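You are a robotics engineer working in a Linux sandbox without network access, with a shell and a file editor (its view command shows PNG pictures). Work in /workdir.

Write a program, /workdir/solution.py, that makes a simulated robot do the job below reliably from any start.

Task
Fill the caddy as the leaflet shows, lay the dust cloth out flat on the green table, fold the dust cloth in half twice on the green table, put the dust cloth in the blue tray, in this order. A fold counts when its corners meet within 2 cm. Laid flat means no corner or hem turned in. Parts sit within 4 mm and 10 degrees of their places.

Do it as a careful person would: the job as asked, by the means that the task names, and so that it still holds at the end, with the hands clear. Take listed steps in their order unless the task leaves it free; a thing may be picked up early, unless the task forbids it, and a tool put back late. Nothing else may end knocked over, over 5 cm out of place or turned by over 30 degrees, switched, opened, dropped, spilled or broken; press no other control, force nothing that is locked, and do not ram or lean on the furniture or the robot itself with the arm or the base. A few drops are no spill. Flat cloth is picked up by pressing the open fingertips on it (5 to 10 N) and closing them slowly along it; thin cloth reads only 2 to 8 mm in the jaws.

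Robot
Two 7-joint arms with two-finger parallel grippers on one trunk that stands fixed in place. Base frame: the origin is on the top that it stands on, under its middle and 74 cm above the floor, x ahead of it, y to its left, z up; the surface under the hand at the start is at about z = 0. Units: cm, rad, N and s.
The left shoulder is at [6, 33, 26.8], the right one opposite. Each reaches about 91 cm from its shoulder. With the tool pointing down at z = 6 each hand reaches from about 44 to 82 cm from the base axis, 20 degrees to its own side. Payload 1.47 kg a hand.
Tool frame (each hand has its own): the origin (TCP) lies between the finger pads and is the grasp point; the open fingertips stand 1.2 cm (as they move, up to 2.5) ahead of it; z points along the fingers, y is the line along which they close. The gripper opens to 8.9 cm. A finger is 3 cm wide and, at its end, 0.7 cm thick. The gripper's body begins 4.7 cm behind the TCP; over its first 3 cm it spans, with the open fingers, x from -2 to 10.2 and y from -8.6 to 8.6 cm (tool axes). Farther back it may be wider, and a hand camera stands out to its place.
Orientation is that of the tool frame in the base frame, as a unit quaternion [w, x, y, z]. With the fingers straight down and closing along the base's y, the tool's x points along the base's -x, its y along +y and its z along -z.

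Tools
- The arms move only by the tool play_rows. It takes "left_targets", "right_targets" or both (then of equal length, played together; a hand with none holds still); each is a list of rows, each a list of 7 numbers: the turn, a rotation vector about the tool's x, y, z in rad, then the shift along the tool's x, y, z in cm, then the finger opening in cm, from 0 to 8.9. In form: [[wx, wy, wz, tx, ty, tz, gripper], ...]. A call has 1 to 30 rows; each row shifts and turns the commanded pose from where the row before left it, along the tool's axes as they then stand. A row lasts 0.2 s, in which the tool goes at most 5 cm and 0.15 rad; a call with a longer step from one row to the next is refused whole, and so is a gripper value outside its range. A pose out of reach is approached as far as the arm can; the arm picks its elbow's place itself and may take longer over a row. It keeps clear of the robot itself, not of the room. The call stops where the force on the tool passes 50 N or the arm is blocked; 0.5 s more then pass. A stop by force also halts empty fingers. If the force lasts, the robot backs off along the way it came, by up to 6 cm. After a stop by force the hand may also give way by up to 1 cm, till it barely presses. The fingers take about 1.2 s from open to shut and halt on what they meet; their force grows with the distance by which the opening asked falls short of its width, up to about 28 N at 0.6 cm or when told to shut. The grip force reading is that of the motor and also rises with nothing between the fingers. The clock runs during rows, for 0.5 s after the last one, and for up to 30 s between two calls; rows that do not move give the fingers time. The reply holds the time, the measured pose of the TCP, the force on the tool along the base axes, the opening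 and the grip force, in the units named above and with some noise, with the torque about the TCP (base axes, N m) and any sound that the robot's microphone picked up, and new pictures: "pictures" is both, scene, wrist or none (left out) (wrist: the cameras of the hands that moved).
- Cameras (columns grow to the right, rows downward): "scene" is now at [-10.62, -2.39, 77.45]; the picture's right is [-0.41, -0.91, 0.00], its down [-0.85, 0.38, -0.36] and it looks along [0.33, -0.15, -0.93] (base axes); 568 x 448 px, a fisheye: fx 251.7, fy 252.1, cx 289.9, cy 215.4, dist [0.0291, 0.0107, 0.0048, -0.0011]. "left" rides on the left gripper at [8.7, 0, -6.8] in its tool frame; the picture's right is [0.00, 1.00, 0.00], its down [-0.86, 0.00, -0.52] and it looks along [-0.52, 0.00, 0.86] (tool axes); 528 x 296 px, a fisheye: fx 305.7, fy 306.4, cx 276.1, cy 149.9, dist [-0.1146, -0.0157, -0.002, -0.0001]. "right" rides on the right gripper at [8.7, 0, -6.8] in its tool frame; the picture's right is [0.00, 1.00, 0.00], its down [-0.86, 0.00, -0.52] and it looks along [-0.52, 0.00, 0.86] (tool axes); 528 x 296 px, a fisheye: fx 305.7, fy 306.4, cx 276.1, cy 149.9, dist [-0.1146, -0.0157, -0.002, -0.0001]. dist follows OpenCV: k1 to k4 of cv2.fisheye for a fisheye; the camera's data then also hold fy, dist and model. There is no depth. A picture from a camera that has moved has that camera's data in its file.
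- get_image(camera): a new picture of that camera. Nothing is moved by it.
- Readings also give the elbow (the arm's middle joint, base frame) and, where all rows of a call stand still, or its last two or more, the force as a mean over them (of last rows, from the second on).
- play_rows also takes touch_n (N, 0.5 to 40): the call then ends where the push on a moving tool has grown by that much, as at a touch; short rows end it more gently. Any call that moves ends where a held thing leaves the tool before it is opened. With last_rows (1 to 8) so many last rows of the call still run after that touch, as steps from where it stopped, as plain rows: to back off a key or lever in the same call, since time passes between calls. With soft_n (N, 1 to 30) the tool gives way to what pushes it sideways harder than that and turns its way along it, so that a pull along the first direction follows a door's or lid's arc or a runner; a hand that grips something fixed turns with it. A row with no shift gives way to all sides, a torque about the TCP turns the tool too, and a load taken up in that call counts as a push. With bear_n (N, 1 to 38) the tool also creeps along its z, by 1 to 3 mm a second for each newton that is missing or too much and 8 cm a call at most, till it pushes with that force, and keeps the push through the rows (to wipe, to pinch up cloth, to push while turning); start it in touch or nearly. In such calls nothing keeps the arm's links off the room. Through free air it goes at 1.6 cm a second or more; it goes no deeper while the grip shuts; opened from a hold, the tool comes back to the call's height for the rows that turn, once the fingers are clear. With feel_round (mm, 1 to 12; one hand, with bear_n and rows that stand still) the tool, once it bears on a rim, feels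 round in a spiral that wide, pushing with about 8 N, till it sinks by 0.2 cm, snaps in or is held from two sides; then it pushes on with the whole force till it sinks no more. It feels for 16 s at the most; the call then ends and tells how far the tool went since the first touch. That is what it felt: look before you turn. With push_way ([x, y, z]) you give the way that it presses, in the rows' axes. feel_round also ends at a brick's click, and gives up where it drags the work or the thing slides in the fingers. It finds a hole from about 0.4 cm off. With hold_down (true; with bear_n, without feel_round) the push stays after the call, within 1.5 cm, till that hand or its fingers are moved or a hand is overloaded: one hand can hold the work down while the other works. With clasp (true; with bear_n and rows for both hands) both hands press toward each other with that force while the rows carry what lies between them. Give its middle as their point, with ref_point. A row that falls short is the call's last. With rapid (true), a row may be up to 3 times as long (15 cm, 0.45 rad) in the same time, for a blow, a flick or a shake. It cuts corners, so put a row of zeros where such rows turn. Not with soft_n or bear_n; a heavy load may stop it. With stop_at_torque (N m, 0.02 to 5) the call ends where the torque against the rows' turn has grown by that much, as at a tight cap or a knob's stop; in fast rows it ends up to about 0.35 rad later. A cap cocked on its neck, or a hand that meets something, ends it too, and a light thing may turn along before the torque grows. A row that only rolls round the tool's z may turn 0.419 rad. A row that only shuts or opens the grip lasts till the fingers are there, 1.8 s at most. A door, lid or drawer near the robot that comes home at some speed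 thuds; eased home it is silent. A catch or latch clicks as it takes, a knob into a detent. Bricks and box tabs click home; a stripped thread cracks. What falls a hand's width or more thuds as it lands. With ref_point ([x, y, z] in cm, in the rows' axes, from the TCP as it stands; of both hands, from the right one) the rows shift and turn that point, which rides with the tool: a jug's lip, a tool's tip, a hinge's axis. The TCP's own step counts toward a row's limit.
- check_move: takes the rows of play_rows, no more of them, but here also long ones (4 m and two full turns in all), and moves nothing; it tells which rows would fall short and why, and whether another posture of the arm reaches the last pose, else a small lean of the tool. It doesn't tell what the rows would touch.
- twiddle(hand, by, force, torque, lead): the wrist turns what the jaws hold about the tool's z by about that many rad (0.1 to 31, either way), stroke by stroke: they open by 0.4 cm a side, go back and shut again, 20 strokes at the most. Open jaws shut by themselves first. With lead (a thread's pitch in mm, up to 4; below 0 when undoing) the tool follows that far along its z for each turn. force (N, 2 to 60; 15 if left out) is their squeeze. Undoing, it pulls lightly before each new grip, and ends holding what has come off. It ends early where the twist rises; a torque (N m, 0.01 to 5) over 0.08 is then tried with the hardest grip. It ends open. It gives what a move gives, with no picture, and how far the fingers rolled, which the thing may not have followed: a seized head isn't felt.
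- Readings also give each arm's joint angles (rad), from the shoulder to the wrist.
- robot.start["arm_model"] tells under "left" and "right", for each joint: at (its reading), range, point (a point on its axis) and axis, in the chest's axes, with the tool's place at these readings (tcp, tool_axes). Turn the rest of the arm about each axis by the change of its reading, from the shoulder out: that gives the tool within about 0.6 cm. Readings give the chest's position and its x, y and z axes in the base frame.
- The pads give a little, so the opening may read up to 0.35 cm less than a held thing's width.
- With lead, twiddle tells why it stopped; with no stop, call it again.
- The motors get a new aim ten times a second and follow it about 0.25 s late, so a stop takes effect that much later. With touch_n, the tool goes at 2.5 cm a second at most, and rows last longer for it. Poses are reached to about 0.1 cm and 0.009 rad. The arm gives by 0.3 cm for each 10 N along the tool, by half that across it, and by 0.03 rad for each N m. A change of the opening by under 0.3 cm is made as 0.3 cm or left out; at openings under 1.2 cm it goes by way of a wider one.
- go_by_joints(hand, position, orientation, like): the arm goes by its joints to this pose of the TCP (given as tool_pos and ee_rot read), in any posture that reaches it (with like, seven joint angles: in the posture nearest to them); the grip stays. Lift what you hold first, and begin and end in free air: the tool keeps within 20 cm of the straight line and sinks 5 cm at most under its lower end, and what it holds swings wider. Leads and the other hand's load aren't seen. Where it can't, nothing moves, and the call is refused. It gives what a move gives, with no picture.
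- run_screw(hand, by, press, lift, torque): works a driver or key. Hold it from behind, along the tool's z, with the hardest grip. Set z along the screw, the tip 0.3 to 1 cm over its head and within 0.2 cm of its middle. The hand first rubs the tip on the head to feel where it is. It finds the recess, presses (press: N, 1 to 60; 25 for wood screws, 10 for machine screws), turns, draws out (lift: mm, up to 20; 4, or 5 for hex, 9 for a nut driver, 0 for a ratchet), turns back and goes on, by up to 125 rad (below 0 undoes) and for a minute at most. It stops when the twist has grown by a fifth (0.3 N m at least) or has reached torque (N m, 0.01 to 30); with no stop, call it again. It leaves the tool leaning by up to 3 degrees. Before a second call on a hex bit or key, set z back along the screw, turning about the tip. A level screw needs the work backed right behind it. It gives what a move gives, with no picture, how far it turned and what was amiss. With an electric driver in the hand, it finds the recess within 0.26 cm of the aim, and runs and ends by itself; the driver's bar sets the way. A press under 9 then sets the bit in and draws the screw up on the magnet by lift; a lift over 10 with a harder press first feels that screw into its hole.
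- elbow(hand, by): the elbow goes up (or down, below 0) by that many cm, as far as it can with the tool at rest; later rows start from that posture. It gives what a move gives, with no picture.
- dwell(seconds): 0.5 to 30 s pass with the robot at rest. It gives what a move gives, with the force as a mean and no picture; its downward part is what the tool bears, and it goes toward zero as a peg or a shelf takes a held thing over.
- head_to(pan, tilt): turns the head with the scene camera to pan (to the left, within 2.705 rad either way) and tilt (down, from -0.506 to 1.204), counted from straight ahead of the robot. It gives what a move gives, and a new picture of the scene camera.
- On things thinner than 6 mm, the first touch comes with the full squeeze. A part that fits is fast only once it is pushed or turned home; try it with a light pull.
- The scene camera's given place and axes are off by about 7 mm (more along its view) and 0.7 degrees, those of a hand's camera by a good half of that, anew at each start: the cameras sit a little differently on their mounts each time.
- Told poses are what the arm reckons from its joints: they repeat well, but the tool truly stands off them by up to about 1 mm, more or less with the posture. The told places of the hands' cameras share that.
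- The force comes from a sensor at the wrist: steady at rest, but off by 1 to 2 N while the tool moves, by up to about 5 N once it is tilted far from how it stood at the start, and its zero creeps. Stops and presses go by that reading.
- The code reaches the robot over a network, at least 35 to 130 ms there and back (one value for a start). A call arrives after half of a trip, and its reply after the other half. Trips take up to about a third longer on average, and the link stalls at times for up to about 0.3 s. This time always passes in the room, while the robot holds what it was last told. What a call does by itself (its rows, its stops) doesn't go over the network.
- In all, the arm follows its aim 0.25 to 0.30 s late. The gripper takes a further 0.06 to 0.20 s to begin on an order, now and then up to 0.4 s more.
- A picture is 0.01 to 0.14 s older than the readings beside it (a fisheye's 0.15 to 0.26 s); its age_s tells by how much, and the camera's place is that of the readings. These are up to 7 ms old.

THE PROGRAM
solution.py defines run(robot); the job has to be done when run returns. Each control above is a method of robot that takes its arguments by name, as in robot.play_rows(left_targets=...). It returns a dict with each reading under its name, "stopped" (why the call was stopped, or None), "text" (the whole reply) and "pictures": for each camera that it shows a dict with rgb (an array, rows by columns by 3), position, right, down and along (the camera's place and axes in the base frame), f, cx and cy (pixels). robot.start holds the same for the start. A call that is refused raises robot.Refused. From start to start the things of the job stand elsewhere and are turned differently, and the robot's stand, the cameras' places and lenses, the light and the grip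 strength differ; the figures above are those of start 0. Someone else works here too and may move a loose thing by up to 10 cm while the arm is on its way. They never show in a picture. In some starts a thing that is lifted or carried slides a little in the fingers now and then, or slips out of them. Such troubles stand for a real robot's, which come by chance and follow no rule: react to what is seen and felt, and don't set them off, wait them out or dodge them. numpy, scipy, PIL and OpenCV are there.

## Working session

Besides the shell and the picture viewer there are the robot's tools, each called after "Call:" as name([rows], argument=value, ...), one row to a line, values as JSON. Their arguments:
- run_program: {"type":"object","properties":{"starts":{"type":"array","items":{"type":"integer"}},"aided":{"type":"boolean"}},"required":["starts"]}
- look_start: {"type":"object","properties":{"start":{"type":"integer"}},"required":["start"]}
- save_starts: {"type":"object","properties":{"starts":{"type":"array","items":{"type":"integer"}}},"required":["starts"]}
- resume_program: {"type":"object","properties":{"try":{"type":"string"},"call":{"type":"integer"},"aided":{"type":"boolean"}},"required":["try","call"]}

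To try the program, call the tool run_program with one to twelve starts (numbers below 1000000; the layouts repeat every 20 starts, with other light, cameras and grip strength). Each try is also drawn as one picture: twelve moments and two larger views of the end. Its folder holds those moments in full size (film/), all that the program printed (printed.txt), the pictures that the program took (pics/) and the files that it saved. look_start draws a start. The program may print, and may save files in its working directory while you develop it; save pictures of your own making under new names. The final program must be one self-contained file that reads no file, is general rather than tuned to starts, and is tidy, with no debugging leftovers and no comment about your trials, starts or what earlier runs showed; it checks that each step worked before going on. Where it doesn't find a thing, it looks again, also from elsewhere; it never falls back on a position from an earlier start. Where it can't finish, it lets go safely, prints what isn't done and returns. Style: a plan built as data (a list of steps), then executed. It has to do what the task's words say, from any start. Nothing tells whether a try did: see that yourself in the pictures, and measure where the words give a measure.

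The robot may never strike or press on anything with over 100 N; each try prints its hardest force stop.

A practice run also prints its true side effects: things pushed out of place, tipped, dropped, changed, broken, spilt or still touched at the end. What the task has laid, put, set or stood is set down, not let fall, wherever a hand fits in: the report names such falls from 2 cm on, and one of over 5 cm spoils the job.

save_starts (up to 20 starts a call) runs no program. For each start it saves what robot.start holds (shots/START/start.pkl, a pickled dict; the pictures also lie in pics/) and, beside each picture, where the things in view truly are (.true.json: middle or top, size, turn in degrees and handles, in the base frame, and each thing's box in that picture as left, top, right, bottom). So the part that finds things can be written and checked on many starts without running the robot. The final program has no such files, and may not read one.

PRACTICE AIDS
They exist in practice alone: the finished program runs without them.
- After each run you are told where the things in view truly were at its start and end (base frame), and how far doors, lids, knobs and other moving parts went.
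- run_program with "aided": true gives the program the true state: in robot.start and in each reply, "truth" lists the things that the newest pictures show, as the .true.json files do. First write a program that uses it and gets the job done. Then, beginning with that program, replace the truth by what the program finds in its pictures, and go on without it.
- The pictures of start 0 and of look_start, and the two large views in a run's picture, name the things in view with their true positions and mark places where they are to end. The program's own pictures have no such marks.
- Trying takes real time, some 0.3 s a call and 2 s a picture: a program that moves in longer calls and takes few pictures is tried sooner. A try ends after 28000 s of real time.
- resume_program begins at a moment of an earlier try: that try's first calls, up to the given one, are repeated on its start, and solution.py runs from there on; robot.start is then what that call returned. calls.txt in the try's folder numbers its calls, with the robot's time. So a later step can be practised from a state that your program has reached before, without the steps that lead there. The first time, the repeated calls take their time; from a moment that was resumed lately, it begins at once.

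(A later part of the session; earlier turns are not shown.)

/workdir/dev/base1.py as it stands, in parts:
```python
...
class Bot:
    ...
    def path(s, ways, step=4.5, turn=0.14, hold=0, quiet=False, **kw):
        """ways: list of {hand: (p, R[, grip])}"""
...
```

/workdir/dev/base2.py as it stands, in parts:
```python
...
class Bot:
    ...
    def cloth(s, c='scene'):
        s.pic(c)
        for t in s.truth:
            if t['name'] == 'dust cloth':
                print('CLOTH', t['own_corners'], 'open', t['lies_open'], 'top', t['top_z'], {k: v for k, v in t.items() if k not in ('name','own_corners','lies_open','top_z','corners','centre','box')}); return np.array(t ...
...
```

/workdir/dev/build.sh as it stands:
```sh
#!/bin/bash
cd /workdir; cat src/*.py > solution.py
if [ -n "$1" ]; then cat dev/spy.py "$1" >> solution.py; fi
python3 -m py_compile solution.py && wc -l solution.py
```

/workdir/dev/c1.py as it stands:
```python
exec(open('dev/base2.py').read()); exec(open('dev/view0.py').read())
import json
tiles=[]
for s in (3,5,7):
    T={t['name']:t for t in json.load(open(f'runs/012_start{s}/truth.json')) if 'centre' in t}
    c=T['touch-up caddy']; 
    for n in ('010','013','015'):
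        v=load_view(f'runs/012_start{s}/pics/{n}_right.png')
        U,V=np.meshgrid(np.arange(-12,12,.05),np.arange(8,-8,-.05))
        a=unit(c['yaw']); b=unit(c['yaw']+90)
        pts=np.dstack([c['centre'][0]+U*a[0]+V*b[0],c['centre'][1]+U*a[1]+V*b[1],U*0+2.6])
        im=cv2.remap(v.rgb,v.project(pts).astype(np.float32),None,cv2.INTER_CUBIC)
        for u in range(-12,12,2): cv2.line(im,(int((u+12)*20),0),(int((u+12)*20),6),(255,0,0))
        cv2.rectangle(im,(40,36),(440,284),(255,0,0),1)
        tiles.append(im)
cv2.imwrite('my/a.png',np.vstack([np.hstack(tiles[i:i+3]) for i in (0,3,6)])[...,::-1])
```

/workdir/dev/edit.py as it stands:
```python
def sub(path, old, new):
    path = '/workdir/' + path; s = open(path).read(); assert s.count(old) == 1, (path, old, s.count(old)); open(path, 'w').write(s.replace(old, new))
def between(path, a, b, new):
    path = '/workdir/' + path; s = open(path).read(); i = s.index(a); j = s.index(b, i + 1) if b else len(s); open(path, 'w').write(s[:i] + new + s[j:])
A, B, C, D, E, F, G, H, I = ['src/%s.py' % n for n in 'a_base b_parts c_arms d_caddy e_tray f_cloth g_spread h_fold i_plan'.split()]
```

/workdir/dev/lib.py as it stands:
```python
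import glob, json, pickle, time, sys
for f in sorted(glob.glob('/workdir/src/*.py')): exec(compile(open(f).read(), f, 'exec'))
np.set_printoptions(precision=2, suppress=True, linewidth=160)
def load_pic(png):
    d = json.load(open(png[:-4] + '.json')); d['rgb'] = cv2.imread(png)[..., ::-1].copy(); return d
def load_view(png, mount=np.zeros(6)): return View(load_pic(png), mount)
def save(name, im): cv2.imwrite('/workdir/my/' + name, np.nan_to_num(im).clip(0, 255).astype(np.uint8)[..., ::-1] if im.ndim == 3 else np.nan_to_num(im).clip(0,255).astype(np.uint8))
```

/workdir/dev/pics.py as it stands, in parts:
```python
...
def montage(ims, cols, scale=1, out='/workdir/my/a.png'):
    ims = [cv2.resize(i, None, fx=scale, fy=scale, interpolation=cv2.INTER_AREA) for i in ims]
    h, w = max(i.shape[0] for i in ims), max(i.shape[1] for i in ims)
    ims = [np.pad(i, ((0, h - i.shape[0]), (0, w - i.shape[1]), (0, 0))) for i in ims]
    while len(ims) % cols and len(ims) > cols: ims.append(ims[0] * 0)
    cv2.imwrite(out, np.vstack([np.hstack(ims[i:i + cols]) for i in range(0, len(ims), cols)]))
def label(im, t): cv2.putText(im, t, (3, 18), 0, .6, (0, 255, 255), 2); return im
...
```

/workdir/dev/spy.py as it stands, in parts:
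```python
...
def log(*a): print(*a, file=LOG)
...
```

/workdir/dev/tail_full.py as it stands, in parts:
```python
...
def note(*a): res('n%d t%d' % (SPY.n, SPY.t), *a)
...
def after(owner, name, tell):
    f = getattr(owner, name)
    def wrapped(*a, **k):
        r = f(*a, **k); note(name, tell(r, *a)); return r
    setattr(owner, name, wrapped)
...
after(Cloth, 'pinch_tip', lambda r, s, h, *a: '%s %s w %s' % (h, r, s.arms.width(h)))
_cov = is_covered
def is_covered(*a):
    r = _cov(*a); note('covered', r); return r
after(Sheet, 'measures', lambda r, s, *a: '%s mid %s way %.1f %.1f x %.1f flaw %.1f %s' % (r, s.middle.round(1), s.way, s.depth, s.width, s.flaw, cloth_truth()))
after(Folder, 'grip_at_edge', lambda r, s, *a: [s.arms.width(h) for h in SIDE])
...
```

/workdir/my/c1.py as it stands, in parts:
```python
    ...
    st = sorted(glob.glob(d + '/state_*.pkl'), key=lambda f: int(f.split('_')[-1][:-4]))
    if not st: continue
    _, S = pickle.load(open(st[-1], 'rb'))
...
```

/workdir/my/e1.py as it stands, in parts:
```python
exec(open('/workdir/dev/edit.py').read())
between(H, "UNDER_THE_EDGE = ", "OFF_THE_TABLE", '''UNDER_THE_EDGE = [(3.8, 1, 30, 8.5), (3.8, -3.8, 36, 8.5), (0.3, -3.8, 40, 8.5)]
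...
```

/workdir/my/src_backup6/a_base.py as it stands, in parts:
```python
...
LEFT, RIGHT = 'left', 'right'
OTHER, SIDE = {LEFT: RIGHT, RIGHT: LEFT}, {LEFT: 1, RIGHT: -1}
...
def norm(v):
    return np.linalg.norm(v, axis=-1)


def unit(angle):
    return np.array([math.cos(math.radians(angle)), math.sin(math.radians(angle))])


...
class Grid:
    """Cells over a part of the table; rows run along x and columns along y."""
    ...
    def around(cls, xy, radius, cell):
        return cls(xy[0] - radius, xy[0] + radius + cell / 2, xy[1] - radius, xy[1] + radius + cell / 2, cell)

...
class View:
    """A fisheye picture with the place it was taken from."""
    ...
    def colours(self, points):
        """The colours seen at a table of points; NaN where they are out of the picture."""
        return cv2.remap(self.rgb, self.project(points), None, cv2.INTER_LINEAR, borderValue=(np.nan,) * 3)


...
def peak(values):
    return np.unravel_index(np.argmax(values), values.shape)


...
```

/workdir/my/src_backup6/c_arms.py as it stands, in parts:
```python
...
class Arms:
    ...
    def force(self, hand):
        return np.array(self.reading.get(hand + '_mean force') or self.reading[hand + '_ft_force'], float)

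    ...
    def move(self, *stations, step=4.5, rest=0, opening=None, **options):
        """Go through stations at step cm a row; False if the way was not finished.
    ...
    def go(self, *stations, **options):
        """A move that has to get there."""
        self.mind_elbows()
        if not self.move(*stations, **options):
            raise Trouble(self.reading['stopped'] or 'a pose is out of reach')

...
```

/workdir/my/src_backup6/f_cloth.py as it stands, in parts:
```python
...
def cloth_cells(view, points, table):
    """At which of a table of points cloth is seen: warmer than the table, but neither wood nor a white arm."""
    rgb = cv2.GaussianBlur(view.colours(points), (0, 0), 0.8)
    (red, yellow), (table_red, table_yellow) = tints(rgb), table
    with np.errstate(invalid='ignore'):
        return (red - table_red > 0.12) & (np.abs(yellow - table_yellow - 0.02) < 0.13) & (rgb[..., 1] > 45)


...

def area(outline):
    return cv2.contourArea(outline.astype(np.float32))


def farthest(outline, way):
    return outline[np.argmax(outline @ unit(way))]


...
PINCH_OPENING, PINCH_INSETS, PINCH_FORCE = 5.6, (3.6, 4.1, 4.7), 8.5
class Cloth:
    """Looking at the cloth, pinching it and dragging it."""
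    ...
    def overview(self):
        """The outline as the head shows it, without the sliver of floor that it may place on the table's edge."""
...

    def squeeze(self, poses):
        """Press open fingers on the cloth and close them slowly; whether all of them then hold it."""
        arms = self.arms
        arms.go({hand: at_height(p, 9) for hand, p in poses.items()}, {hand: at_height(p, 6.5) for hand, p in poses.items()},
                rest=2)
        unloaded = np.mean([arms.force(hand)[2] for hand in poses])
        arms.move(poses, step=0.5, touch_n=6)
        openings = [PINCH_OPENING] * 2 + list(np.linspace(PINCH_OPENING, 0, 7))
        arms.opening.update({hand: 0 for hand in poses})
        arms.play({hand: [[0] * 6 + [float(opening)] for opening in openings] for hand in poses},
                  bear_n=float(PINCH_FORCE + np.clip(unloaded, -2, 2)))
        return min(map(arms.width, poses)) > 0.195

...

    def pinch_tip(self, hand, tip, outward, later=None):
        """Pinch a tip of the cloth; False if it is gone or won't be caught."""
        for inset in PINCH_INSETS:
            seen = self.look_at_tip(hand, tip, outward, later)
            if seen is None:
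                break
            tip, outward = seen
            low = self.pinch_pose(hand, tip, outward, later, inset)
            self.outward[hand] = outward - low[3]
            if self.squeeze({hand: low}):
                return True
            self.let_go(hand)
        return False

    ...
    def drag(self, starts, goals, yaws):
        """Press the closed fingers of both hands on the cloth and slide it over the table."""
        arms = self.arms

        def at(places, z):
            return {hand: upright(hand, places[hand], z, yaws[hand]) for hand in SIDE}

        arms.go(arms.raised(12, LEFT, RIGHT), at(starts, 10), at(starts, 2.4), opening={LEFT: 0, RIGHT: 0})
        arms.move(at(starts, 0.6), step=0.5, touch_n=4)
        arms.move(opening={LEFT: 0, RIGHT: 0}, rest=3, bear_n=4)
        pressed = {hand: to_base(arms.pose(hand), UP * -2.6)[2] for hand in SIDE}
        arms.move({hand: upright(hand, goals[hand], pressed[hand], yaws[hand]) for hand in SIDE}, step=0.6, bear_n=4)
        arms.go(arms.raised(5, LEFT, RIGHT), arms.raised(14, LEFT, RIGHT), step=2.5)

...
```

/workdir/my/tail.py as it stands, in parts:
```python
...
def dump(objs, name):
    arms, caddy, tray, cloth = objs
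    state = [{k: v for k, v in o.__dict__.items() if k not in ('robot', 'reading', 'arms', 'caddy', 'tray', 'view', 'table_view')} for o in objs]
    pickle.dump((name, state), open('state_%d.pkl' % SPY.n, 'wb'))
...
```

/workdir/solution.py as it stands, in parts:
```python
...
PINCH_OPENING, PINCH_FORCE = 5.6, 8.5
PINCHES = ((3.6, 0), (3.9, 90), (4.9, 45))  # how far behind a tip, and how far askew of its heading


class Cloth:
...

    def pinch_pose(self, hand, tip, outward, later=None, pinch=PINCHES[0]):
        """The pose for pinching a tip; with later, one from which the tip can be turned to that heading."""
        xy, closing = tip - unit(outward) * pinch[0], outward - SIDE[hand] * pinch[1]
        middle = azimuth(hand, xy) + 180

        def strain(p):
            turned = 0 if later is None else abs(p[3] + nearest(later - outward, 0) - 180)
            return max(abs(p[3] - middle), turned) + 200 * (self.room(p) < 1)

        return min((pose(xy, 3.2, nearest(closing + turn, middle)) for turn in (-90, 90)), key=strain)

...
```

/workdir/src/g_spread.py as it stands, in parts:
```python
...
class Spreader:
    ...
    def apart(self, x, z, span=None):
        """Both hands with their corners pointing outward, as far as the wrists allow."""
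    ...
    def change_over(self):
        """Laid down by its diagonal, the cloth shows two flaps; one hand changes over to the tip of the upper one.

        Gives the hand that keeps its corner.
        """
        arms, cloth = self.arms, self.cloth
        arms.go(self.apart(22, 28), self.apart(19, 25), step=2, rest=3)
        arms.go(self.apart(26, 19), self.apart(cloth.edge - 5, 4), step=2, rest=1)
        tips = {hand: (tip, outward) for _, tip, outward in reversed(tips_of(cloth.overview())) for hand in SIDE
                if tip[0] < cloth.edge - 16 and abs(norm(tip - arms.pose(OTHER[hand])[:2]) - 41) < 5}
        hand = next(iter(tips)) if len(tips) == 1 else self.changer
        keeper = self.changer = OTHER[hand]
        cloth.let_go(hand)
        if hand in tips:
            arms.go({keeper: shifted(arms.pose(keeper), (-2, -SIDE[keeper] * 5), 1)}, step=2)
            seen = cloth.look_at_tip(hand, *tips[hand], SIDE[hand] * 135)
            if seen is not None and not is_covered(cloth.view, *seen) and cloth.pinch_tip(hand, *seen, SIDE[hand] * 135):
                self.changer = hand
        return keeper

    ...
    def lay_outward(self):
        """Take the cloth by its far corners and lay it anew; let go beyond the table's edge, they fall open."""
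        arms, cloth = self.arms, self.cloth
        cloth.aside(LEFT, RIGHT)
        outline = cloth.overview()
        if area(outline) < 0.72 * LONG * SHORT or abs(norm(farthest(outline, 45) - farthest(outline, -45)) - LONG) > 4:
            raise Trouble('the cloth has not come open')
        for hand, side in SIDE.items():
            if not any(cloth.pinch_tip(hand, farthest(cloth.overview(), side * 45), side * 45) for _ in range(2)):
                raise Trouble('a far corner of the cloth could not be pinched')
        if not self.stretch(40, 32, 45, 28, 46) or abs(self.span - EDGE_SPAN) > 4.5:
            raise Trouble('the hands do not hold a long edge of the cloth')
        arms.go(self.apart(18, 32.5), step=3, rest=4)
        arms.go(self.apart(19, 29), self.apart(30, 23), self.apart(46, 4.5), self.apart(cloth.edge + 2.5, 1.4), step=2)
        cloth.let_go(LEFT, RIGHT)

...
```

```bash
cd /workdir && sed -i 's/^    if not st: continue/    st = [f for f in st if __import__("os").path.getsize(f) > 100]\n    if not st: continue/' my/c1.py && python3 my/c1.py 2>&1 | tail -5
cat > my/c2.py <<'E'
exec(open('/workdir/dev/lib.py').read())
sys.path.insert(0, '/workdir/dev'); import pics as P
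D = pickle.load(open('my/covered.pkl', 'rb'))
for x in D: v = View.__new__(View); v.__dict__ = x['view']; x['view'] = v
def hemness(view, tint, tip, edge, far=20, length=4.0, sigma=1.3, margin=1.0):
    grid = Grid.around(tip, far, 0.1)
    points = grid.points(0.4)
    inside = cv2.morphologyEx(cloth_cells(view, points, tint).astype(np.uint8), cv2.MORPH_CLOSE, np.ones((5, 5)))
    inside = (cv2.distanceTransform(inside, cv2.DIST_L2, 3) * 0.1 > margin) & (norm(grid.xy - tip) < far) & (grid.xy[..., 0] < edge - 9)
    light = np.log(np.nan_to_num(view.colours(points)[..., 1]) + 6)
    u0 = Grid.around((0, 0), length / 2, 0.1).xy
    best = np.zeros(light.shape)
    for way in range(0, 180, 4):
        along, across = u0 @ unit(way), u0 @ unit(way + 90) / (0.1 * sigma)
        bell = np.exp(-across ** 2 / 2) * (np.abs(along) < length / 2)
        k = (across ** 2 - (across ** 2 * bell).sum() / bell.sum()) * bell / bell.sum()
        r = cv2.filter2D(light, -1, k.astype(np.float32))
        ok = cv2.filter2D(inside.astype(np.float32), -1, (bell / bell.sum()).astype(np.float32)) > 0.98
        best = np.maximum(best, r * ok)
    return best, light, inside
if __name__ == '__main__':
    out = []
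    for x in D:
        t = time.time(); b, light, inside = hemness(x['view'], x['tint'], x['tip'], x['edge']); x['b'] = b; x['light'] = light; x['score'] = b.max()
    D.sort(key=lambda x: x['score'])
    print(time.time() - t)
    print(' '.join('%s:%.0f' % ('C' if x['old'] else '?' if x['op'] is None else 'g' if x['op'] > 0.85 else 'BAD%.2f' % x['op'], 1000 * x['score']) for x in D))
    pickle.dump([(x['name'], x['old'], x['op'], x['score'], x['light'], peak(x['b'])) for x in D], open('my/cov2.pkl', 'wb'))
E
python3 my/c2.py
```

```text
76 11 [0.96, 0.95, 0.89, None, 0.98, 0.94, 0.9, 0.91, 0.9, 0.97, 0.89, 0.97, 0.95, None, 0.9, 0.92, 0.97, 0.97, 0.97, 0.97, 0.96, None, 0.97, 0.96, 0.97, 0.97, 0.9, 0.62, 0.96, 0.96, 0.86, 0.97, 0.58, 0.98, 0.97, 0.99, 0.66, 0.97, 0.56, 0.97, 0.97, 0.89, None, 0.99, 0.96, 0.44, 0.99, 0.87, 0.96, 0.46, 0.82, 0.95, 0.97, 0.66, 0.92, 0.55, 0.43, 0.97, 0.94, 0.95, 0.98, 0.96, 0.96, 0.89, 0.83]
0.49872303009033203
g:8 BAD0.83:8 g:8 g:8 g:9 g:9 g:9 g:9 g:9 g:9 g:9 g:10 ?:10 g:10 g:10 ?:10 g:10 g:10 ?:10 g:10 g:10 g:10 g:10 g:10 g:10 g:10 g:10 g:10 g:10 g:10 g:10 g:10 g:10 g:11 g:11 g:11 g:11 g:11 g:11 g:11 g:12 g:13 g:13 g:14 g:21 BAD0.62:27 BAD0.46:29 g:32 C:32 BAD0.58:36 C:44 C:45 g:46 BAD0.55:50 BAD0.43:51 C:52 C:53 BAD0.82:55 C:55 BAD0.66:56 C:62 g:66 C:69 C:69 g:79 BAD0.66:100 C:101 g:104 BAD0.56:106 g:107 C:111 g:120 g:130 ?:145 g:208 BAD0.44:214
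```

```bash
cd /workdir && cat > my/c3.py <<'E'
import pickle, cv2, numpy as np, sys
sys.path.insert(0, '/workdir/dev'); import pics as P
ims = []
for name, old, op, score, light, pk in pickle.load(open('my/cov2.pkl', 'rb')):
    if score < 0.0125 or (old and score > 0.045): continue
    im = cv2.cvtColor((np.exp(light) - 6).clip(0, 255).astype(np.uint8), cv2.COLOR_GRAY2BGR)
    cv2.circle(im, (int(pk[1]), int(pk[0])), 12, (0, 0, 255), 1)
    im = im[170:, ::][::-1, ::-1].copy()
    ims.append(P.label(im, '%s %s %s %.0f' % (name, 'C' if old else '', op, 1000 * score)))
P.montage(ims, 5, 0.8)
E
python3 my/c3.py
```

```text
(no output)
```

View /workdir/my/a.png

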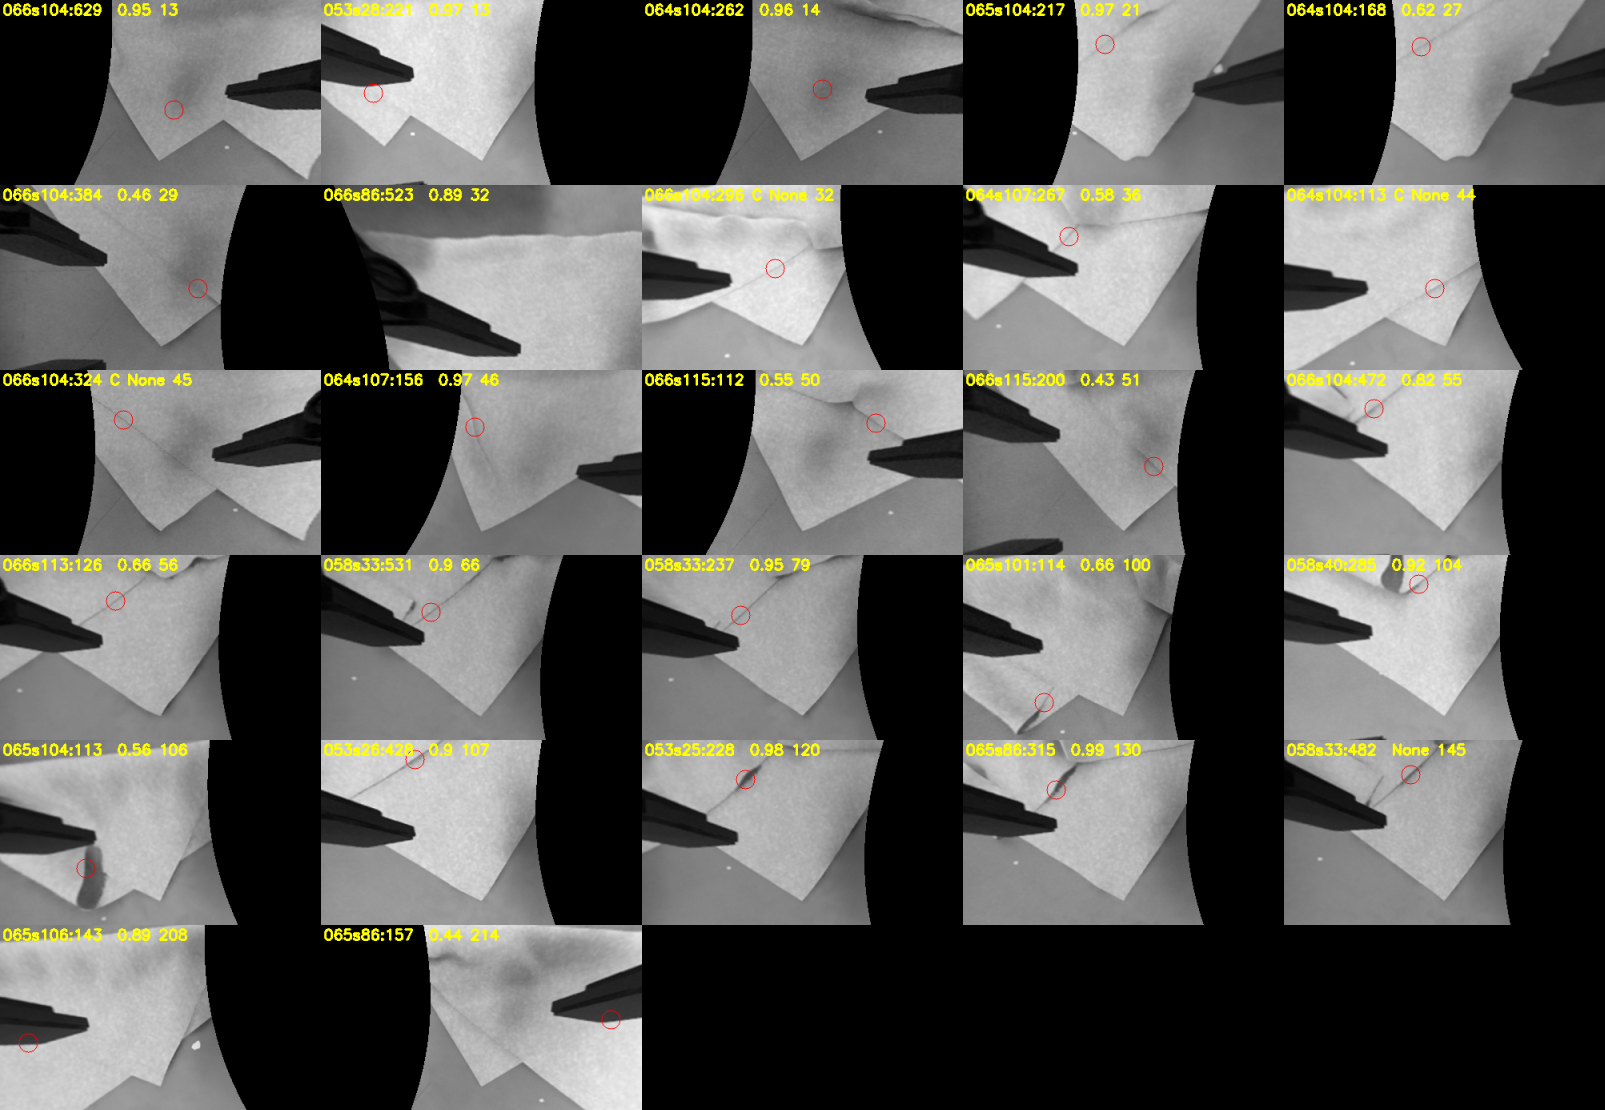

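```bash
cd /workdir && python3 - <<'E'
exec(open('/workdir/dev/edit.py').read())
s = open(F).read()
a = s.index('def is_covered('); b = s.index('def area(')
s = s[:a] + '''def darkest_line(light, inside, half_length=20, width=1.3):
    """The contrast of the most marked thin dark line that lies wholly inside a part of an image."""
    xy, contrast = Grid.around((0, 0), half_length, 1).xy, 0
    for way in range(0, 180, 4):
        across = (xy @ unit(way + 90) / width) ** 2
        band = np.exp(-across / 2) * (np.abs(xy @ unit(way)) < half_length)
        band = (band / band.sum()).astype(np.float32)
        lines = cv2.filter2D(light, -1, band * (across - (across * band).sum()).astype(np.float32))
        contrast = max(contrast, (lines * (cv2.filter2D(inside.astype(np.float32), -1, band) > 0.98)).max())
    return contrast


''' + s[b:]
open(F, 'w').write(s)
sub(F, '''    def pinch_tip(self, hand, tip, outward, later=None):
        """Pinch a tip of the cloth, which pleats more readily one way than another; False if it is gone or won't be caught."""
        for pinch in PINCHES:''', '''    def is_covered(self, hand, tip):
        """Whether the hem of another layer shows on the cloth behind the tip that a hand has just looked at."""
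        grid = Grid.around(tip, 20, 0.1)
        light = np.log(np.nan_to_num(self.view.colours(grid.points(0.4))[..., 1]) + 6)
        cells = cloth_cells(self.view, grid.points(0.4), self.table_tints[hand])
        cells = cv2.morphologyEx((cells & (light > np.median(light[cells]) - 0.6)).astype(np.uint8), cv2.MORPH_CLOSE, np.ones((5, 5)))
        inside = (cv2.distanceTransform(cells, cv2.DIST_L2, 3) > 10) & (norm(grid.xy - tip) < 20)
        return darkest_line(light, inside & (grid.xy[..., 0] < self.edge - 9)) > 0.018

    def pinch_tip(self, hand, tip, outward, later=None, pinches=(ALONG, ACROSS, ASLANT)):
        """Pinch a tip of the cloth, which pleats more readily one way than another; False if it is gone or won't be caught."""
        for pinch in pinches:''')
sub(F, "PINCHES = ((3.6, 0), (3.9, 90), (4.9, 45))  # how far behind a tip, and how far askew of its heading\n",
       "ALONG, ASLANT, ACROSS = (3.6, 0), (4.9, 45), (3.9, 90)  # pinches: how far behind a tip, and at what angle to it\n")
sub(F, "pinch=PINCHES[0]):", "pinch=ALONG):")
sub(G, "not is_covered(cloth.view, *seen) and", "not cloth.is_covered(hand, seen[0]) and")
sub(G, """            if not any(cloth.pinch_tip(hand, farthest(cloth.overview(), side * 45), side * 45) for _ in range(2)):
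""", """            if not any(cloth.pinch_tip(hand, farthest(cloth.overview(), side * 45), side * 45, pinches=(ASLANT, other))
                       for other in (ALONG, ACROSS)):
""")
sub(G, "arms.go(self.apart(19, 29), self.apart(30, 23), self.apart(46, 4.5), self.apart(cloth.edge + 2.5, 1.4), step=2)",
       "arms.go(self.apart(19, 27.5), self.apart(28, 21), self.apart(44.5, 4.5), self.apart(cloth.edge + 1.5, 1.4), step=2)")
sub(F, """at(starts, 2.4), opening={LEFT: 0, RIGHT: 0})
        arms.move(at(starts, 0.6), step=0.5, touch_n=4)
        arms.move(opening={LEFT: 0, RIGHT: 0}, rest=3, bear_n=4)
""", """at(starts, 2.4), opening={LEFT: 0, RIGHT: 0}, rest=2)
        push = float(4 + np.clip(max(arms.force(hand)[2] for hand in SIDE), 0, 3))
        arms.move(at(starts, 0.1), step=0.5, touch_n=4)
        arms.move(opening={LEFT: 0, RIGHT: 0}, rest=4, bear_n=push)
""")
sub(F, "step=0.6, bear_n=4)", "step=0.6, bear_n=push)")
sub('dev/tail_full.py', """_cov = is_covered
def is_covered(*a):
    r = _cov(*a); note('covered', r); return r
""", "after(Cloth, 'is_covered', lambda r, s, *a: r)\n")
E
cat > my/c4.py <<'E'
exec(open('/workdir/dev/lib.py').read())
D = pickle.load(open('my/covered.pkl', 'rb')); S = []
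_d = darkest_line
def darkest_line(*a): S.append(_d(*a)); return S[-1]
for x in D:
    v = View.__new__(View); v.__dict__ = x['view']
    c = Cloth.__new__(Cloth); c.view = v; c.table_tints = {x['cam']: x['tint']}; c.tray = type('T', (), {'far_edge': x['edge']})
    t = time.time(); c.is_covered(x['cam'], x['tip']); x['score'] = S[-1]
D.sort(key=lambda x: x['score']); print(time.time() - t)
print(' '.join('%s:%.0f' % ('C' if x['old'] else '?' if x['op'] is None else 'g' if x['op'] > 0.85 else 'BAD%.2f' % x['op'], 1000 * x['score']) for x in D))
E
python3 my/c4.py; grep -n "drag" src/*.py; for r in 064_start101 066_start112 066_start115; do grep -E "drag_to_edge>drag" runs/$r/log.txt | head -4 | sed 's/ e\[[^]]*\]//g' | cut -c1-200; done
```

```text
0.530562162399292
g:8 BAD0.83:8 g:8 g:8 g:9 g:9 g:9 g:9 g:9 BAD0.56:9 g:9 g:9 g:10 ?:10 g:10 g:10 ?:10 g:10 g:10 ?:10 g:10 g:10 g:10 g:10 g:10 g:10 g:10 g:10 g:10 g:10 g:10 g:10 g:10 g:10 g:10 g:11 g:11 g:11 g:11 g:11 g:11 g:11 g:11 g:12 g:13 BAD0.58:13 g:13 g:14 g:21 BAD0.44:26 BAD0.62:27 BAD0.46:29 g:32 C:32 C:44 C:45 g:46 BAD0.55:50 BAD0.43:51 C:52 C:53 BAD0.82:55 C:55 BAD0.66:56 C:62 g:65 C:69 C:69 g:76 C:79 g:79 C:99 BAD0.66:100 g:104 g:107 ?:145
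src/f_cloth.py:107:    """Looking at the cloth, pinching it and dragging it."""
src/f_cloth.py:238:    def drag(self, starts, goals, yaws):
src/g_spread.py:176:        cloth.drag(starts, goals, {LEFT: 135, RIGHT: 225})
src/h_fold.py:54:    def drag_to_edge(self, overhang):
src/h_fold.py:60:        cloth.drag(starts, goals, {LEFT: 270, RIGHT: 270})
src/h_fold.py:89:        self.drag_to_edge(2.0)
src/h_fold.py:101:        self.drag_to_edge(2.2)
233 attempt>fold_again>drag_to_edge>drag t500 l[46.4,4.2,5.0,270.0,0.1,0.1] F[0.0,0.2,0.4] w0.0 r[46.5,-13.6,5.0,269.8,0.2,-0.0] F[-0.3,0.3,-0.3] w0.0 
234 attempt>fold_again>drag_to_edge>drag t501 l[46.4,4.5,3.2,270.0,-0.0,-0.3] F[-0.1,0.5,0.0] w0.0 r[46.4,-13.5,3.2,269.8,0.2,-0.0] F[0.0,-0.2,0.1] w0.0 
235 attempt>fold_again>drag_to_edge>drag t502 l[46.4,4.5,2.7,270.0,0.1,-0.4] F[0.0,-0.1,0.1] w0.0 r[46.5,-13.5,2.8,269.9,0.3,-0.0] F[0.2,-0.2,0.5] w0.0 
236 attempt>fold_again>drag_to_edge>drag t505 l[50.1,8.8,2.6,269.7,-0.1,0.1] F[-1.3,-0.9,4.1] w0.0 r[49.9,-8.9,2.7,270.2,0.0,-0.2] F[-0.1,-1.1,3.0] w0.0 
280 attempt>fold_again>drag_to_edge>drag t634 l[46.5,4.2,5.0,269.7,0.2,-0.0] F[-0.1,0.0,-0.1] w0.0 r[46.4,-13.6,5.0,270.0,-0.1,0.1] F[0.8,-0.2,0.2] w0.0 
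281 attempt>fold_again>drag_to_edge>drag t635 l[46.4,4.2,3.2,270.2,0.2,-0.1] F[0.3,-0.1,0.0] w0.0 r[46.4,-13.6,3.2,270.1,0.3,0.2] F[0.3,0.3,0.5] w0.0 
282 attempt>fold_again>drag_to_edge>drag t636 l[46.4,4.2,2.7,270.2,0.2,0.0] F[0.3,0.0,0.1] w0.0 r[46.4,-13.7,2.8,270.0,0.4,0.1] F[0.7,-0.2,0.6] w0.0 
283 attempt>fold_again>drag_to_edge>drag t639 l[50.0,8.8,2.6,270.2,-0.1,-0.4] F[-0.7,-1.2,3.5] w0.0 r[49.9,-9.0,2.7,270.0,-0.2,-0.0] F[0.3,-1.4,3.7] w0.0 
607 attempt>fold_again>drag_to_edge>drag t1336 l[46.5,4.2,5.1,270.0,-0.1,0.1] F[-0.7,0.2,-0.8] w0.0 r[46.4,-13.7,4.9,270.2,0.2,-0.2] F[1.1,-0.2,0.2] w0.0 
608 attempt>fold_again>drag_to_edge>drag t1338 l[46.6,4.3,3.2,270.0,-0.0,-0.0] F[-0.7,-0.2,-0.7] w0.0 r[46.4,-13.7,3.3,269.7,-0.1,0.1] F[1.2,-0.3,-0.2] w0.0 
609 attempt>fold_again>drag_to_edge>drag t1339 l[46.5,4.2,2.7,270.0,-0.0,-0.0] F[-0.7,0.1,-0.2] w0.0 r[46.4,-13.7,2.8,269.7,-0.1,0.1] F[1.2,-0.2,0.1] w0.0 
610 attempt>fold_again>drag_to_edge>drag t1341 l[49.9,8.8,2.6,269.8,0.1,-0.2] F[-2.3,-1.7,6.6] w0.0 r[50.0,-8.9,2.7,270.2,-0.0,-0.0] F[0.0,-0.9,4.1] w0.0 
```

```bash
cd /workdir && python3 - <<'E'
exec(open('/workdir/dev/edit.py').read())
sub(F, "np.median(light[cells]) - 0.6)", "np.median(light[cells]) - 1.1)")
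sub(F, """        push = float(4 + np.clip(max(arms.force(hand)[2] for hand in SIDE), 0, 3))
""", """        push = self.push(4, SIDE)
""")
sub(F, """        unloaded = np.mean([arms.force(hand)[2] for hand in poses])
""", """        push = self.push(PINCH_FORCE, poses)
""")
sub(F, """ for hand in poses},
                  bear_n=float(PINCH_FORCE + np.clip(unloaded, -2, 2)))""", """ for hand in poses}, bear_n=push)""")
sub(F, """    def squeeze(self, poses):""", '''    def push(self, force, hands):
        """The push to ask for so that these hands, which now touch nothing, bear with at least a force."""
        return float(force + np.clip(max(self.arms.force(hand)[2] for hand in hands), -2, 2.5))

    def squeeze(self, poses):''')
E
python3 my/c4.py; (cat dev/tail_full.py; echo "FRESH_STARTS = 2") > my/tail.py; dev/build.sh my/tail.py
```

```text
0.5344123840332031
g:8 BAD0.83:8 g:8 g:8 g:9 g:9 g:9 g:9 g:9 g:9 g:9 g:10 ?:10 g:10 g:10 ?:10 g:10 g:10 ?:10 g:10 g:10 g:10 g:10 g:10 g:10 g:10 g:10 g:10 g:10 g:10 g:10 g:10 g:10 g:10 g:11 g:11 g:11 g:11 g:11 g:11 g:11 g:11 g:12 g:13 g:14 g:21 BAD0.44:26 BAD0.58:27 BAD0.62:27 BAD0.46:29 g:32 C:32 C:44 C:45 g:46 BAD0.55:50 BAD0.43:51 C:52 C:53 BAD0.82:55 C:55 BAD0.66:56 C:62 g:65 C:69 C:69 g:79 C:83 BAD0.66:100 C:101 g:104 BAD0.56:106 g:107 g:120 g:130 ?:145
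1879 solution.py
```

Call:
run_program(starts=[86,122,125,126,128,139], aided=true)

```text
start 86: the program ran to its end; ended at 1507 s after 700 calls; force stops 0; side effects: none; picture: runs/067_start86/film.png
truly, at the start (base frame, cm): touch-up caddy middle [21.1, -56.6, 2.7], turned 92.0 degrees; green paint sample middle [29.3, -76.5, 3.0], turned -38.0 degrees; blue paint sample middle [34.5, -64.3, 3.0], turned -23.0 degrees; yellow paint sample middle [38.5, -74.9, 3.0], turned 95.0 degrees; small tape roll middle [34.3, -44.5, 1.2], turned -70.0 degrees; round sash brush middle [41.0, -58.0, 6.9], turned 90.0 degrees; dust cloth middle [29.9, -31.1, 2.2], its own corners [[35.0, -19.1, 0.1], [25.2, -20.6, 0.1], [21.4, -27.0, 0.1], [31.0, -39.4, 0.1]], 24% lying open; green table top [19.0, -25.0, 0.0], turned 90.0 degrees; blue tray top [26.4, 14.4, 0.4], turned 95.0 degrees; leaflet middle [1.4, -72.0, 13.3], turned 93.0 degrees; blue tray middle [26.4, 14.4, 1.8], turned 95.0 degrees
truly, at the end (base frame, cm): touch-up caddy middle [21.1, -56.6, 2.7], turned 92.0 degrees; green paint sample middle [18.5, -62.8, 3.6], turned -38.0 degrees; blue paint sample middle [18.3, -56.6, 3.6], turned -23.0 degrees; yellow paint sample middle [18.0, -50.5, 3.6], turned 95.0 degrees; small tape roll middle [24.5, -61.9, 3.8], turned -30.0 degrees; round sash brush middle [24.1, -50.3, 6.9], turned 110.0 degrees; dust cloth middle [25.8, 16.2, 0.8], its own corners [[16.0, 7.6, 1.3], [16.2, 8.0, 1.1], [15.4, 8.2, 0.5], [15.9, 8.0, 1.5]], 26% lying open; green table top [19.0, -25.0, 0.0], turned 90.0 degrees; blue tray top [26.4, 14.5, 0.4], turned 95.0 degrees; blue tray middle [26.4, 14.5, 1.8], turned 95.0 degrees; leaflet middle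 [1.4, -72.0, 13.3], turned 93.0 degrees
2 troubles; The job is done.

start 122: the program ran to its end; ended at 763 s after 352 calls; force stops 0; side effects: none; picture: runs/067_start122/film.png
truly, at the start (base frame, cm): touch-up caddy middle [24.6, -72.6, 2.7], turned 81.0 degrees; green paint sample middle [48.9, -56.8, 3.0], turned -151.0 degrees; blue paint sample middle [36.8, -76.6, 3.0], turned 170.0 degrees; yellow paint sample middle [47.7, -81.2, 3.0], turned 69.0 degrees; small tape roll middle [30.8, -92.2, 1.2], turned -123.0 degrees; round sash brush middle [46.0, -63.0, 6.9], turned 90.0 degrees; dust cloth middle [30.4, -30.3, 2.3], its own corners [[42.2, -20.5, 1.0], [29.6, -17.8, 0.1], [23.8, -23.6, 0.3], [30.2, -38.3, 0.1]], 24% lying open; green table top [24.0, -30.0, 0.0], turned 90.0 degrees; blue tray top [30.3, 8.7, 0.4], turned 86.0 degrees; leaflet middle [5.1, -79.0, 13.3], turned 90.0 degrees; blue tray middle [30.3, 8.7, 1.8], turned 86.0 degrees
truly, at the end (base frame, cm): touch-up caddy middle [24.6, -72.6, 2.7], turned 81.0 degrees; green paint sample middle [20.9, -78.3, 3.6], turned -141.0 degrees; blue paint sample middle [21.8, -72.1, 3.6], turned 140.0 degrees; yellow paint sample middle [22.8, -66.1, 3.6], turned 69.0 degrees; small tape roll middle [27.0, -78.6, 3.8], turned -87.0 degrees; round sash brush middle [28.9, -67.0, 6.9], turned 100.0 degrees; dust cloth middle [29.9, 10.6, 0.8], its own corners [[18.9, 3.9, 0.5], [18.9, 3.4, 0.9], [19.0, 3.2, 0.8], [19.1, 3.6, 0.6]], 27% lying open; green table top [24.0, -30.0, 0.0], turned 90.0 degrees; blue tray top [30.4, 8.8, 0.4], turned 87.0 degrees; blue tray middle [30.4, 8.8, 1.8], turned 87.0 degrees
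0 troubles; The job is done.

start 125: the program ran to its end; ended at 1539 s after 718 calls; force stops 0; side effects: none; picture: runs/067_start125/film.png
truly, at the start (base frame, cm): touch-up caddy middle [31.4, -50.2, 2.7], turned 111.0 degrees; green paint sample middle [46.1, -45.1, 3.0], turned -11.0 degrees; blue paint sample middle [41.0, -66.9, 3.0], turned 17.0 degrees; yellow paint sample middle [49.1, -62.8, 3.0], turned 113.0 degrees; small tape roll middle [27.9, -74.7, 1.2], turned -68.0 degrees; round sash brush middle [46.0, -53.0, 6.9], turned 90.0 degrees; dust cloth middle [30.6, -23.2, 1.9], its own corners [[40.0, -11.8, 0.5], [27.7, -12.0, 0.1], [23.4, -21.3, 2.8], [28.5, -30.3, 0.2]], 31% lying open; green table top [24.0, -20.0, 0.0], turned 90.0 degrees; blue tray top [32.2, 22.9, 0.4], turned 76.0 degrees; leaflet middle [8.5, -62.7, 13.3], turned 94.0 degrees; blue tray middle [32.2, 22.9, 1.8], turned 76.0 degrees
truly, at the end (base frame, cm): touch-up caddy middle [31.4, -50.1, 2.7], turned 111.0 degrees; green paint sample middle [30.9, -56.8, 3.6], turned -23.0 degrees; blue paint sample middle [28.7, -51.2, 3.6], turned 3.0 degrees; yellow paint sample middle [26.5, -45.3, 3.6], turned 113.0 degrees; small tape roll middle [36.5, -54.0, 3.8], turned 139.0 degrees; round sash brush middle [32.2, -43.2, 6.9], turned 31.0 degrees; dust cloth middle [32.3, 24.6, 0.8], its own corners [[20.0, 20.9, 0.5], [20.1, 20.1, 0.8], [20.3, 20.1, 0.6], [20.1, 20.3, 0.6]], 27% lying open; green table top [24.0, -20.0, 0.0], turned 90.0 degrees; blue tray top [32.5, 22.8, 0.4], turned 75.0 degrees; leaflet middle [8.5, -62.7, 13.3], turned 94.0 degrees; blue tray middle [32.5, 22.8, 1.8], turned 75.0 degrees
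2 troubles; The job is done.

start 126: the program ran to its end; ended at 771 s after 375 calls; force stops 0; side effects: none; picture: runs/067_start126/film.png
truly, at the start (base frame, cm): touch-up caddy middle [21.1, -56.6, 2.7], turned 92.0 degrees; green paint sample middle [29.3, -76.5, 3.0], turned -38.0 degrees; blue paint sample middle [34.4, -64.3, 3.0], turned -23.0 degrees; yellow paint sample middle [38.5, -75.0, 3.0], turned 95.0 degrees; small tape roll middle [34.3, -44.5, 1.2], turned -70.0 degrees; round sash brush middle [41.0, -58.0, 6.9], turned 90.0 degrees; dust cloth middle [29.9, -31.1, 2.2], its own corners [[35.0, -19.1, 0.1], [25.2, -20.7, 0.1], [21.4, -27.0, 0.1], [31.0, -39.5, 0.1]], 24% lying open; green table top [19.0, -25.0, 0.0], turned 90.0 degrees; blue tray top [26.4, 14.3, 0.4], turned 95.0 degrees; leaflet middle [1.3, -72.0, 13.3], turned 93.0 degrees; blue tray middle [26.4, 14.3, 1.8], turned 95.0 degrees
truly, at the end (base frame, cm): touch-up caddy middle [21.1, -56.6, 2.7], turned 92.0 degrees; green paint sample middle [18.5, -62.9, 3.6], turned -48.0 degrees; blue paint sample middle [18.2, -56.7, 3.6], turned -74.0 degrees; yellow paint sample middle [18.0, -50.5, 3.6], turned 94.0 degrees; small tape roll middle [24.5, -61.9, 3.8], turned -29.0 degrees; round sash brush middle [24.1, -50.4, 6.9], turned 110.0 degrees; dust cloth middle [25.9, 16.4, 0.8], its own corners [[15.8, 8.7, 0.5], [15.9, 7.9, 1.0], [15.8, 8.0, 0.8], [15.8, 8.0, 0.6]], 26% lying open; green table top [19.0, -25.0, 0.0], turned 90.0 degrees; blue tray top [26.6, 14.6, 0.4], turned 95.0 degrees; blue tray middle [26.6, 14.6, 1.8], turned 95.0 degrees; leaflet middle [1.3, -72.0, 13.3], turned 93.0 degrees
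0 troubles; The job is done.

start 128: the program ran to its end; ended at 654 s after 314 calls; force stops 0; side effects: none; picture: runs/067_start128/film.png
truly, at the start (base frame, cm): touch-up caddy middle [25.4, -58.4, 2.7], turned 88.0 degrees; green paint sample middle [37.6, -53.9, 3.0], turned -114.0 degrees; blue paint sample middle [41.9, -40.2, 3.0], turned -14.0 degrees; yellow paint sample middle [41.1, -65.1, 3.0], turned 56.0 degrees; small tape roll middle [44.0, -73.5, 1.2], turned -35.0 degrees; round sash brush middle [46.0, -53.0, 6.9], turned 90.0 degrees; dust cloth middle [33.2, -24.1, 2.2], its own corners [[37.9, -12.5, 1.2], [27.1, -14.7, 0.1], [22.3, -20.4, 0.1], [33.3, -31.2, 0.1]], 23% lying open; green table top [24.0, -20.0, 0.0], turned 90.0 degrees; blue tray top [33.6, 25.1, 0.4], turned 107.0 degrees; blue tray middle [33.6, 25.1, 1.8], turned 107.0 degrees; leaflet middle [6.4, -66.9, 13.3], turned 88.0 degrees
truly, at the end (base frame, cm): touch-up caddy middle [25.4, -58.4, 2.7], turned 88.0 degrees; green paint sample middle [22.5, -64.5, 3.6], turned 157.0 degrees; blue paint sample middle [22.7, -58.4, 3.6], turned -54.0 degrees; yellow paint sample middle [22.7, -52.0, 3.6], turned 56.0 degrees; small tape roll middle [28.5, -64.0, 3.8], turned 61.0 degrees; round sash brush middle [28.9, -52.4, 6.9], turned 100.0 degrees; dust cloth middle [32.6, 26.8, 0.8], its own corners [[25.0, 16.4, 0.5], [24.7, 16.8, 1.2], [24.8, 16.5, 1.1], [24.9, 16.3, 0.7]], 26% lying open; green table top [24.0, -20.0, 0.0], turned 90.0 degrees; blue tray top [33.5, 25.3, 0.4], turned 108.0 degrees; blue tray middle [33.5, 25.3, 1.8], turned 108.0 degrees; leaflet middle [6.4, -66.9, 13.3], turned 88.0 degrees
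0 troubles; The job is done.

start 139: the program ran to its end; ended at 670 s after 323 calls; force stops 0; side effects: none; picture: runs/067_start139/film.png
truly, at the start (base frame, cm): touch-up caddy middle [30.2, -71.5, 2.7], turned 61.0 degrees; green paint sample middle [45.8, -81.4, 3.0], turned -73.0 degrees; blue paint sample middle [46.1, -72.2, 3.0], turned -110.0 degrees; yellow paint sample middle [37.7, -43.6, 3.0], turned -78.0 degrees; small tape roll middle [46.4, -51.1, 1.2], turned -110.0 degrees; round sash brush middle [46.0, -63.0, 6.9], turned 90.0 degrees; dust cloth middle [31.2, -31.7, 1.8], its own corners [[32.8, -18.9, 1.6], [24.2, -24.7, 0.1], [24.5, -30.1, 0.4], [38.0, -41.3, 0.5]], 25% lying open; green table top [24.0, -30.0, 0.0], turned 90.0 degrees; blue tray top [31.6, 11.9, 0.4], turned 72.0 degrees; blue tray middle [31.6, 11.9, 1.8], turned 72.0 degrees; leaflet middle [6.9, -72.1, 13.3], turned 90.0 degrees
truly, at the end (base frame, cm): touch-up caddy middle [30.2, -71.5, 2.7], turned 62.0 degrees; green paint sample middle [24.9, -75.5, 3.6], turned -123.0 degrees; blue paint sample middle [27.7, -70.1, 3.6], turned -170.0 degrees; yellow paint sample middle [30.7, -64.7, 3.6], turned -106.0 degrees; small tape roll middle [30.5, -78.0, 3.8], turned -20.0 degrees; round sash brush middle [36.0, -67.6, 6.9], turned 88.0 degrees; dust cloth middle [31.8, 13.7, 0.8], its own corners [[19.4, 10.5, 0.5], [19.5, 9.3, 1.6], [19.7, 9.2, 0.6], [19.5, 9.9, 0.6]], 27% lying open; green table top [24.0, -30.0, 0.0], turned 90.0 degrees; blue tray top [31.5, 12.0, 0.4], turned 72.0 degrees; leaflet middle [6.9, -72.1, 13.3], turned 90.0 degrees; blue tray middle [31.5, 12.0, 1.8], turned 72.0 degrees
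0 troubles; The job is done.
```

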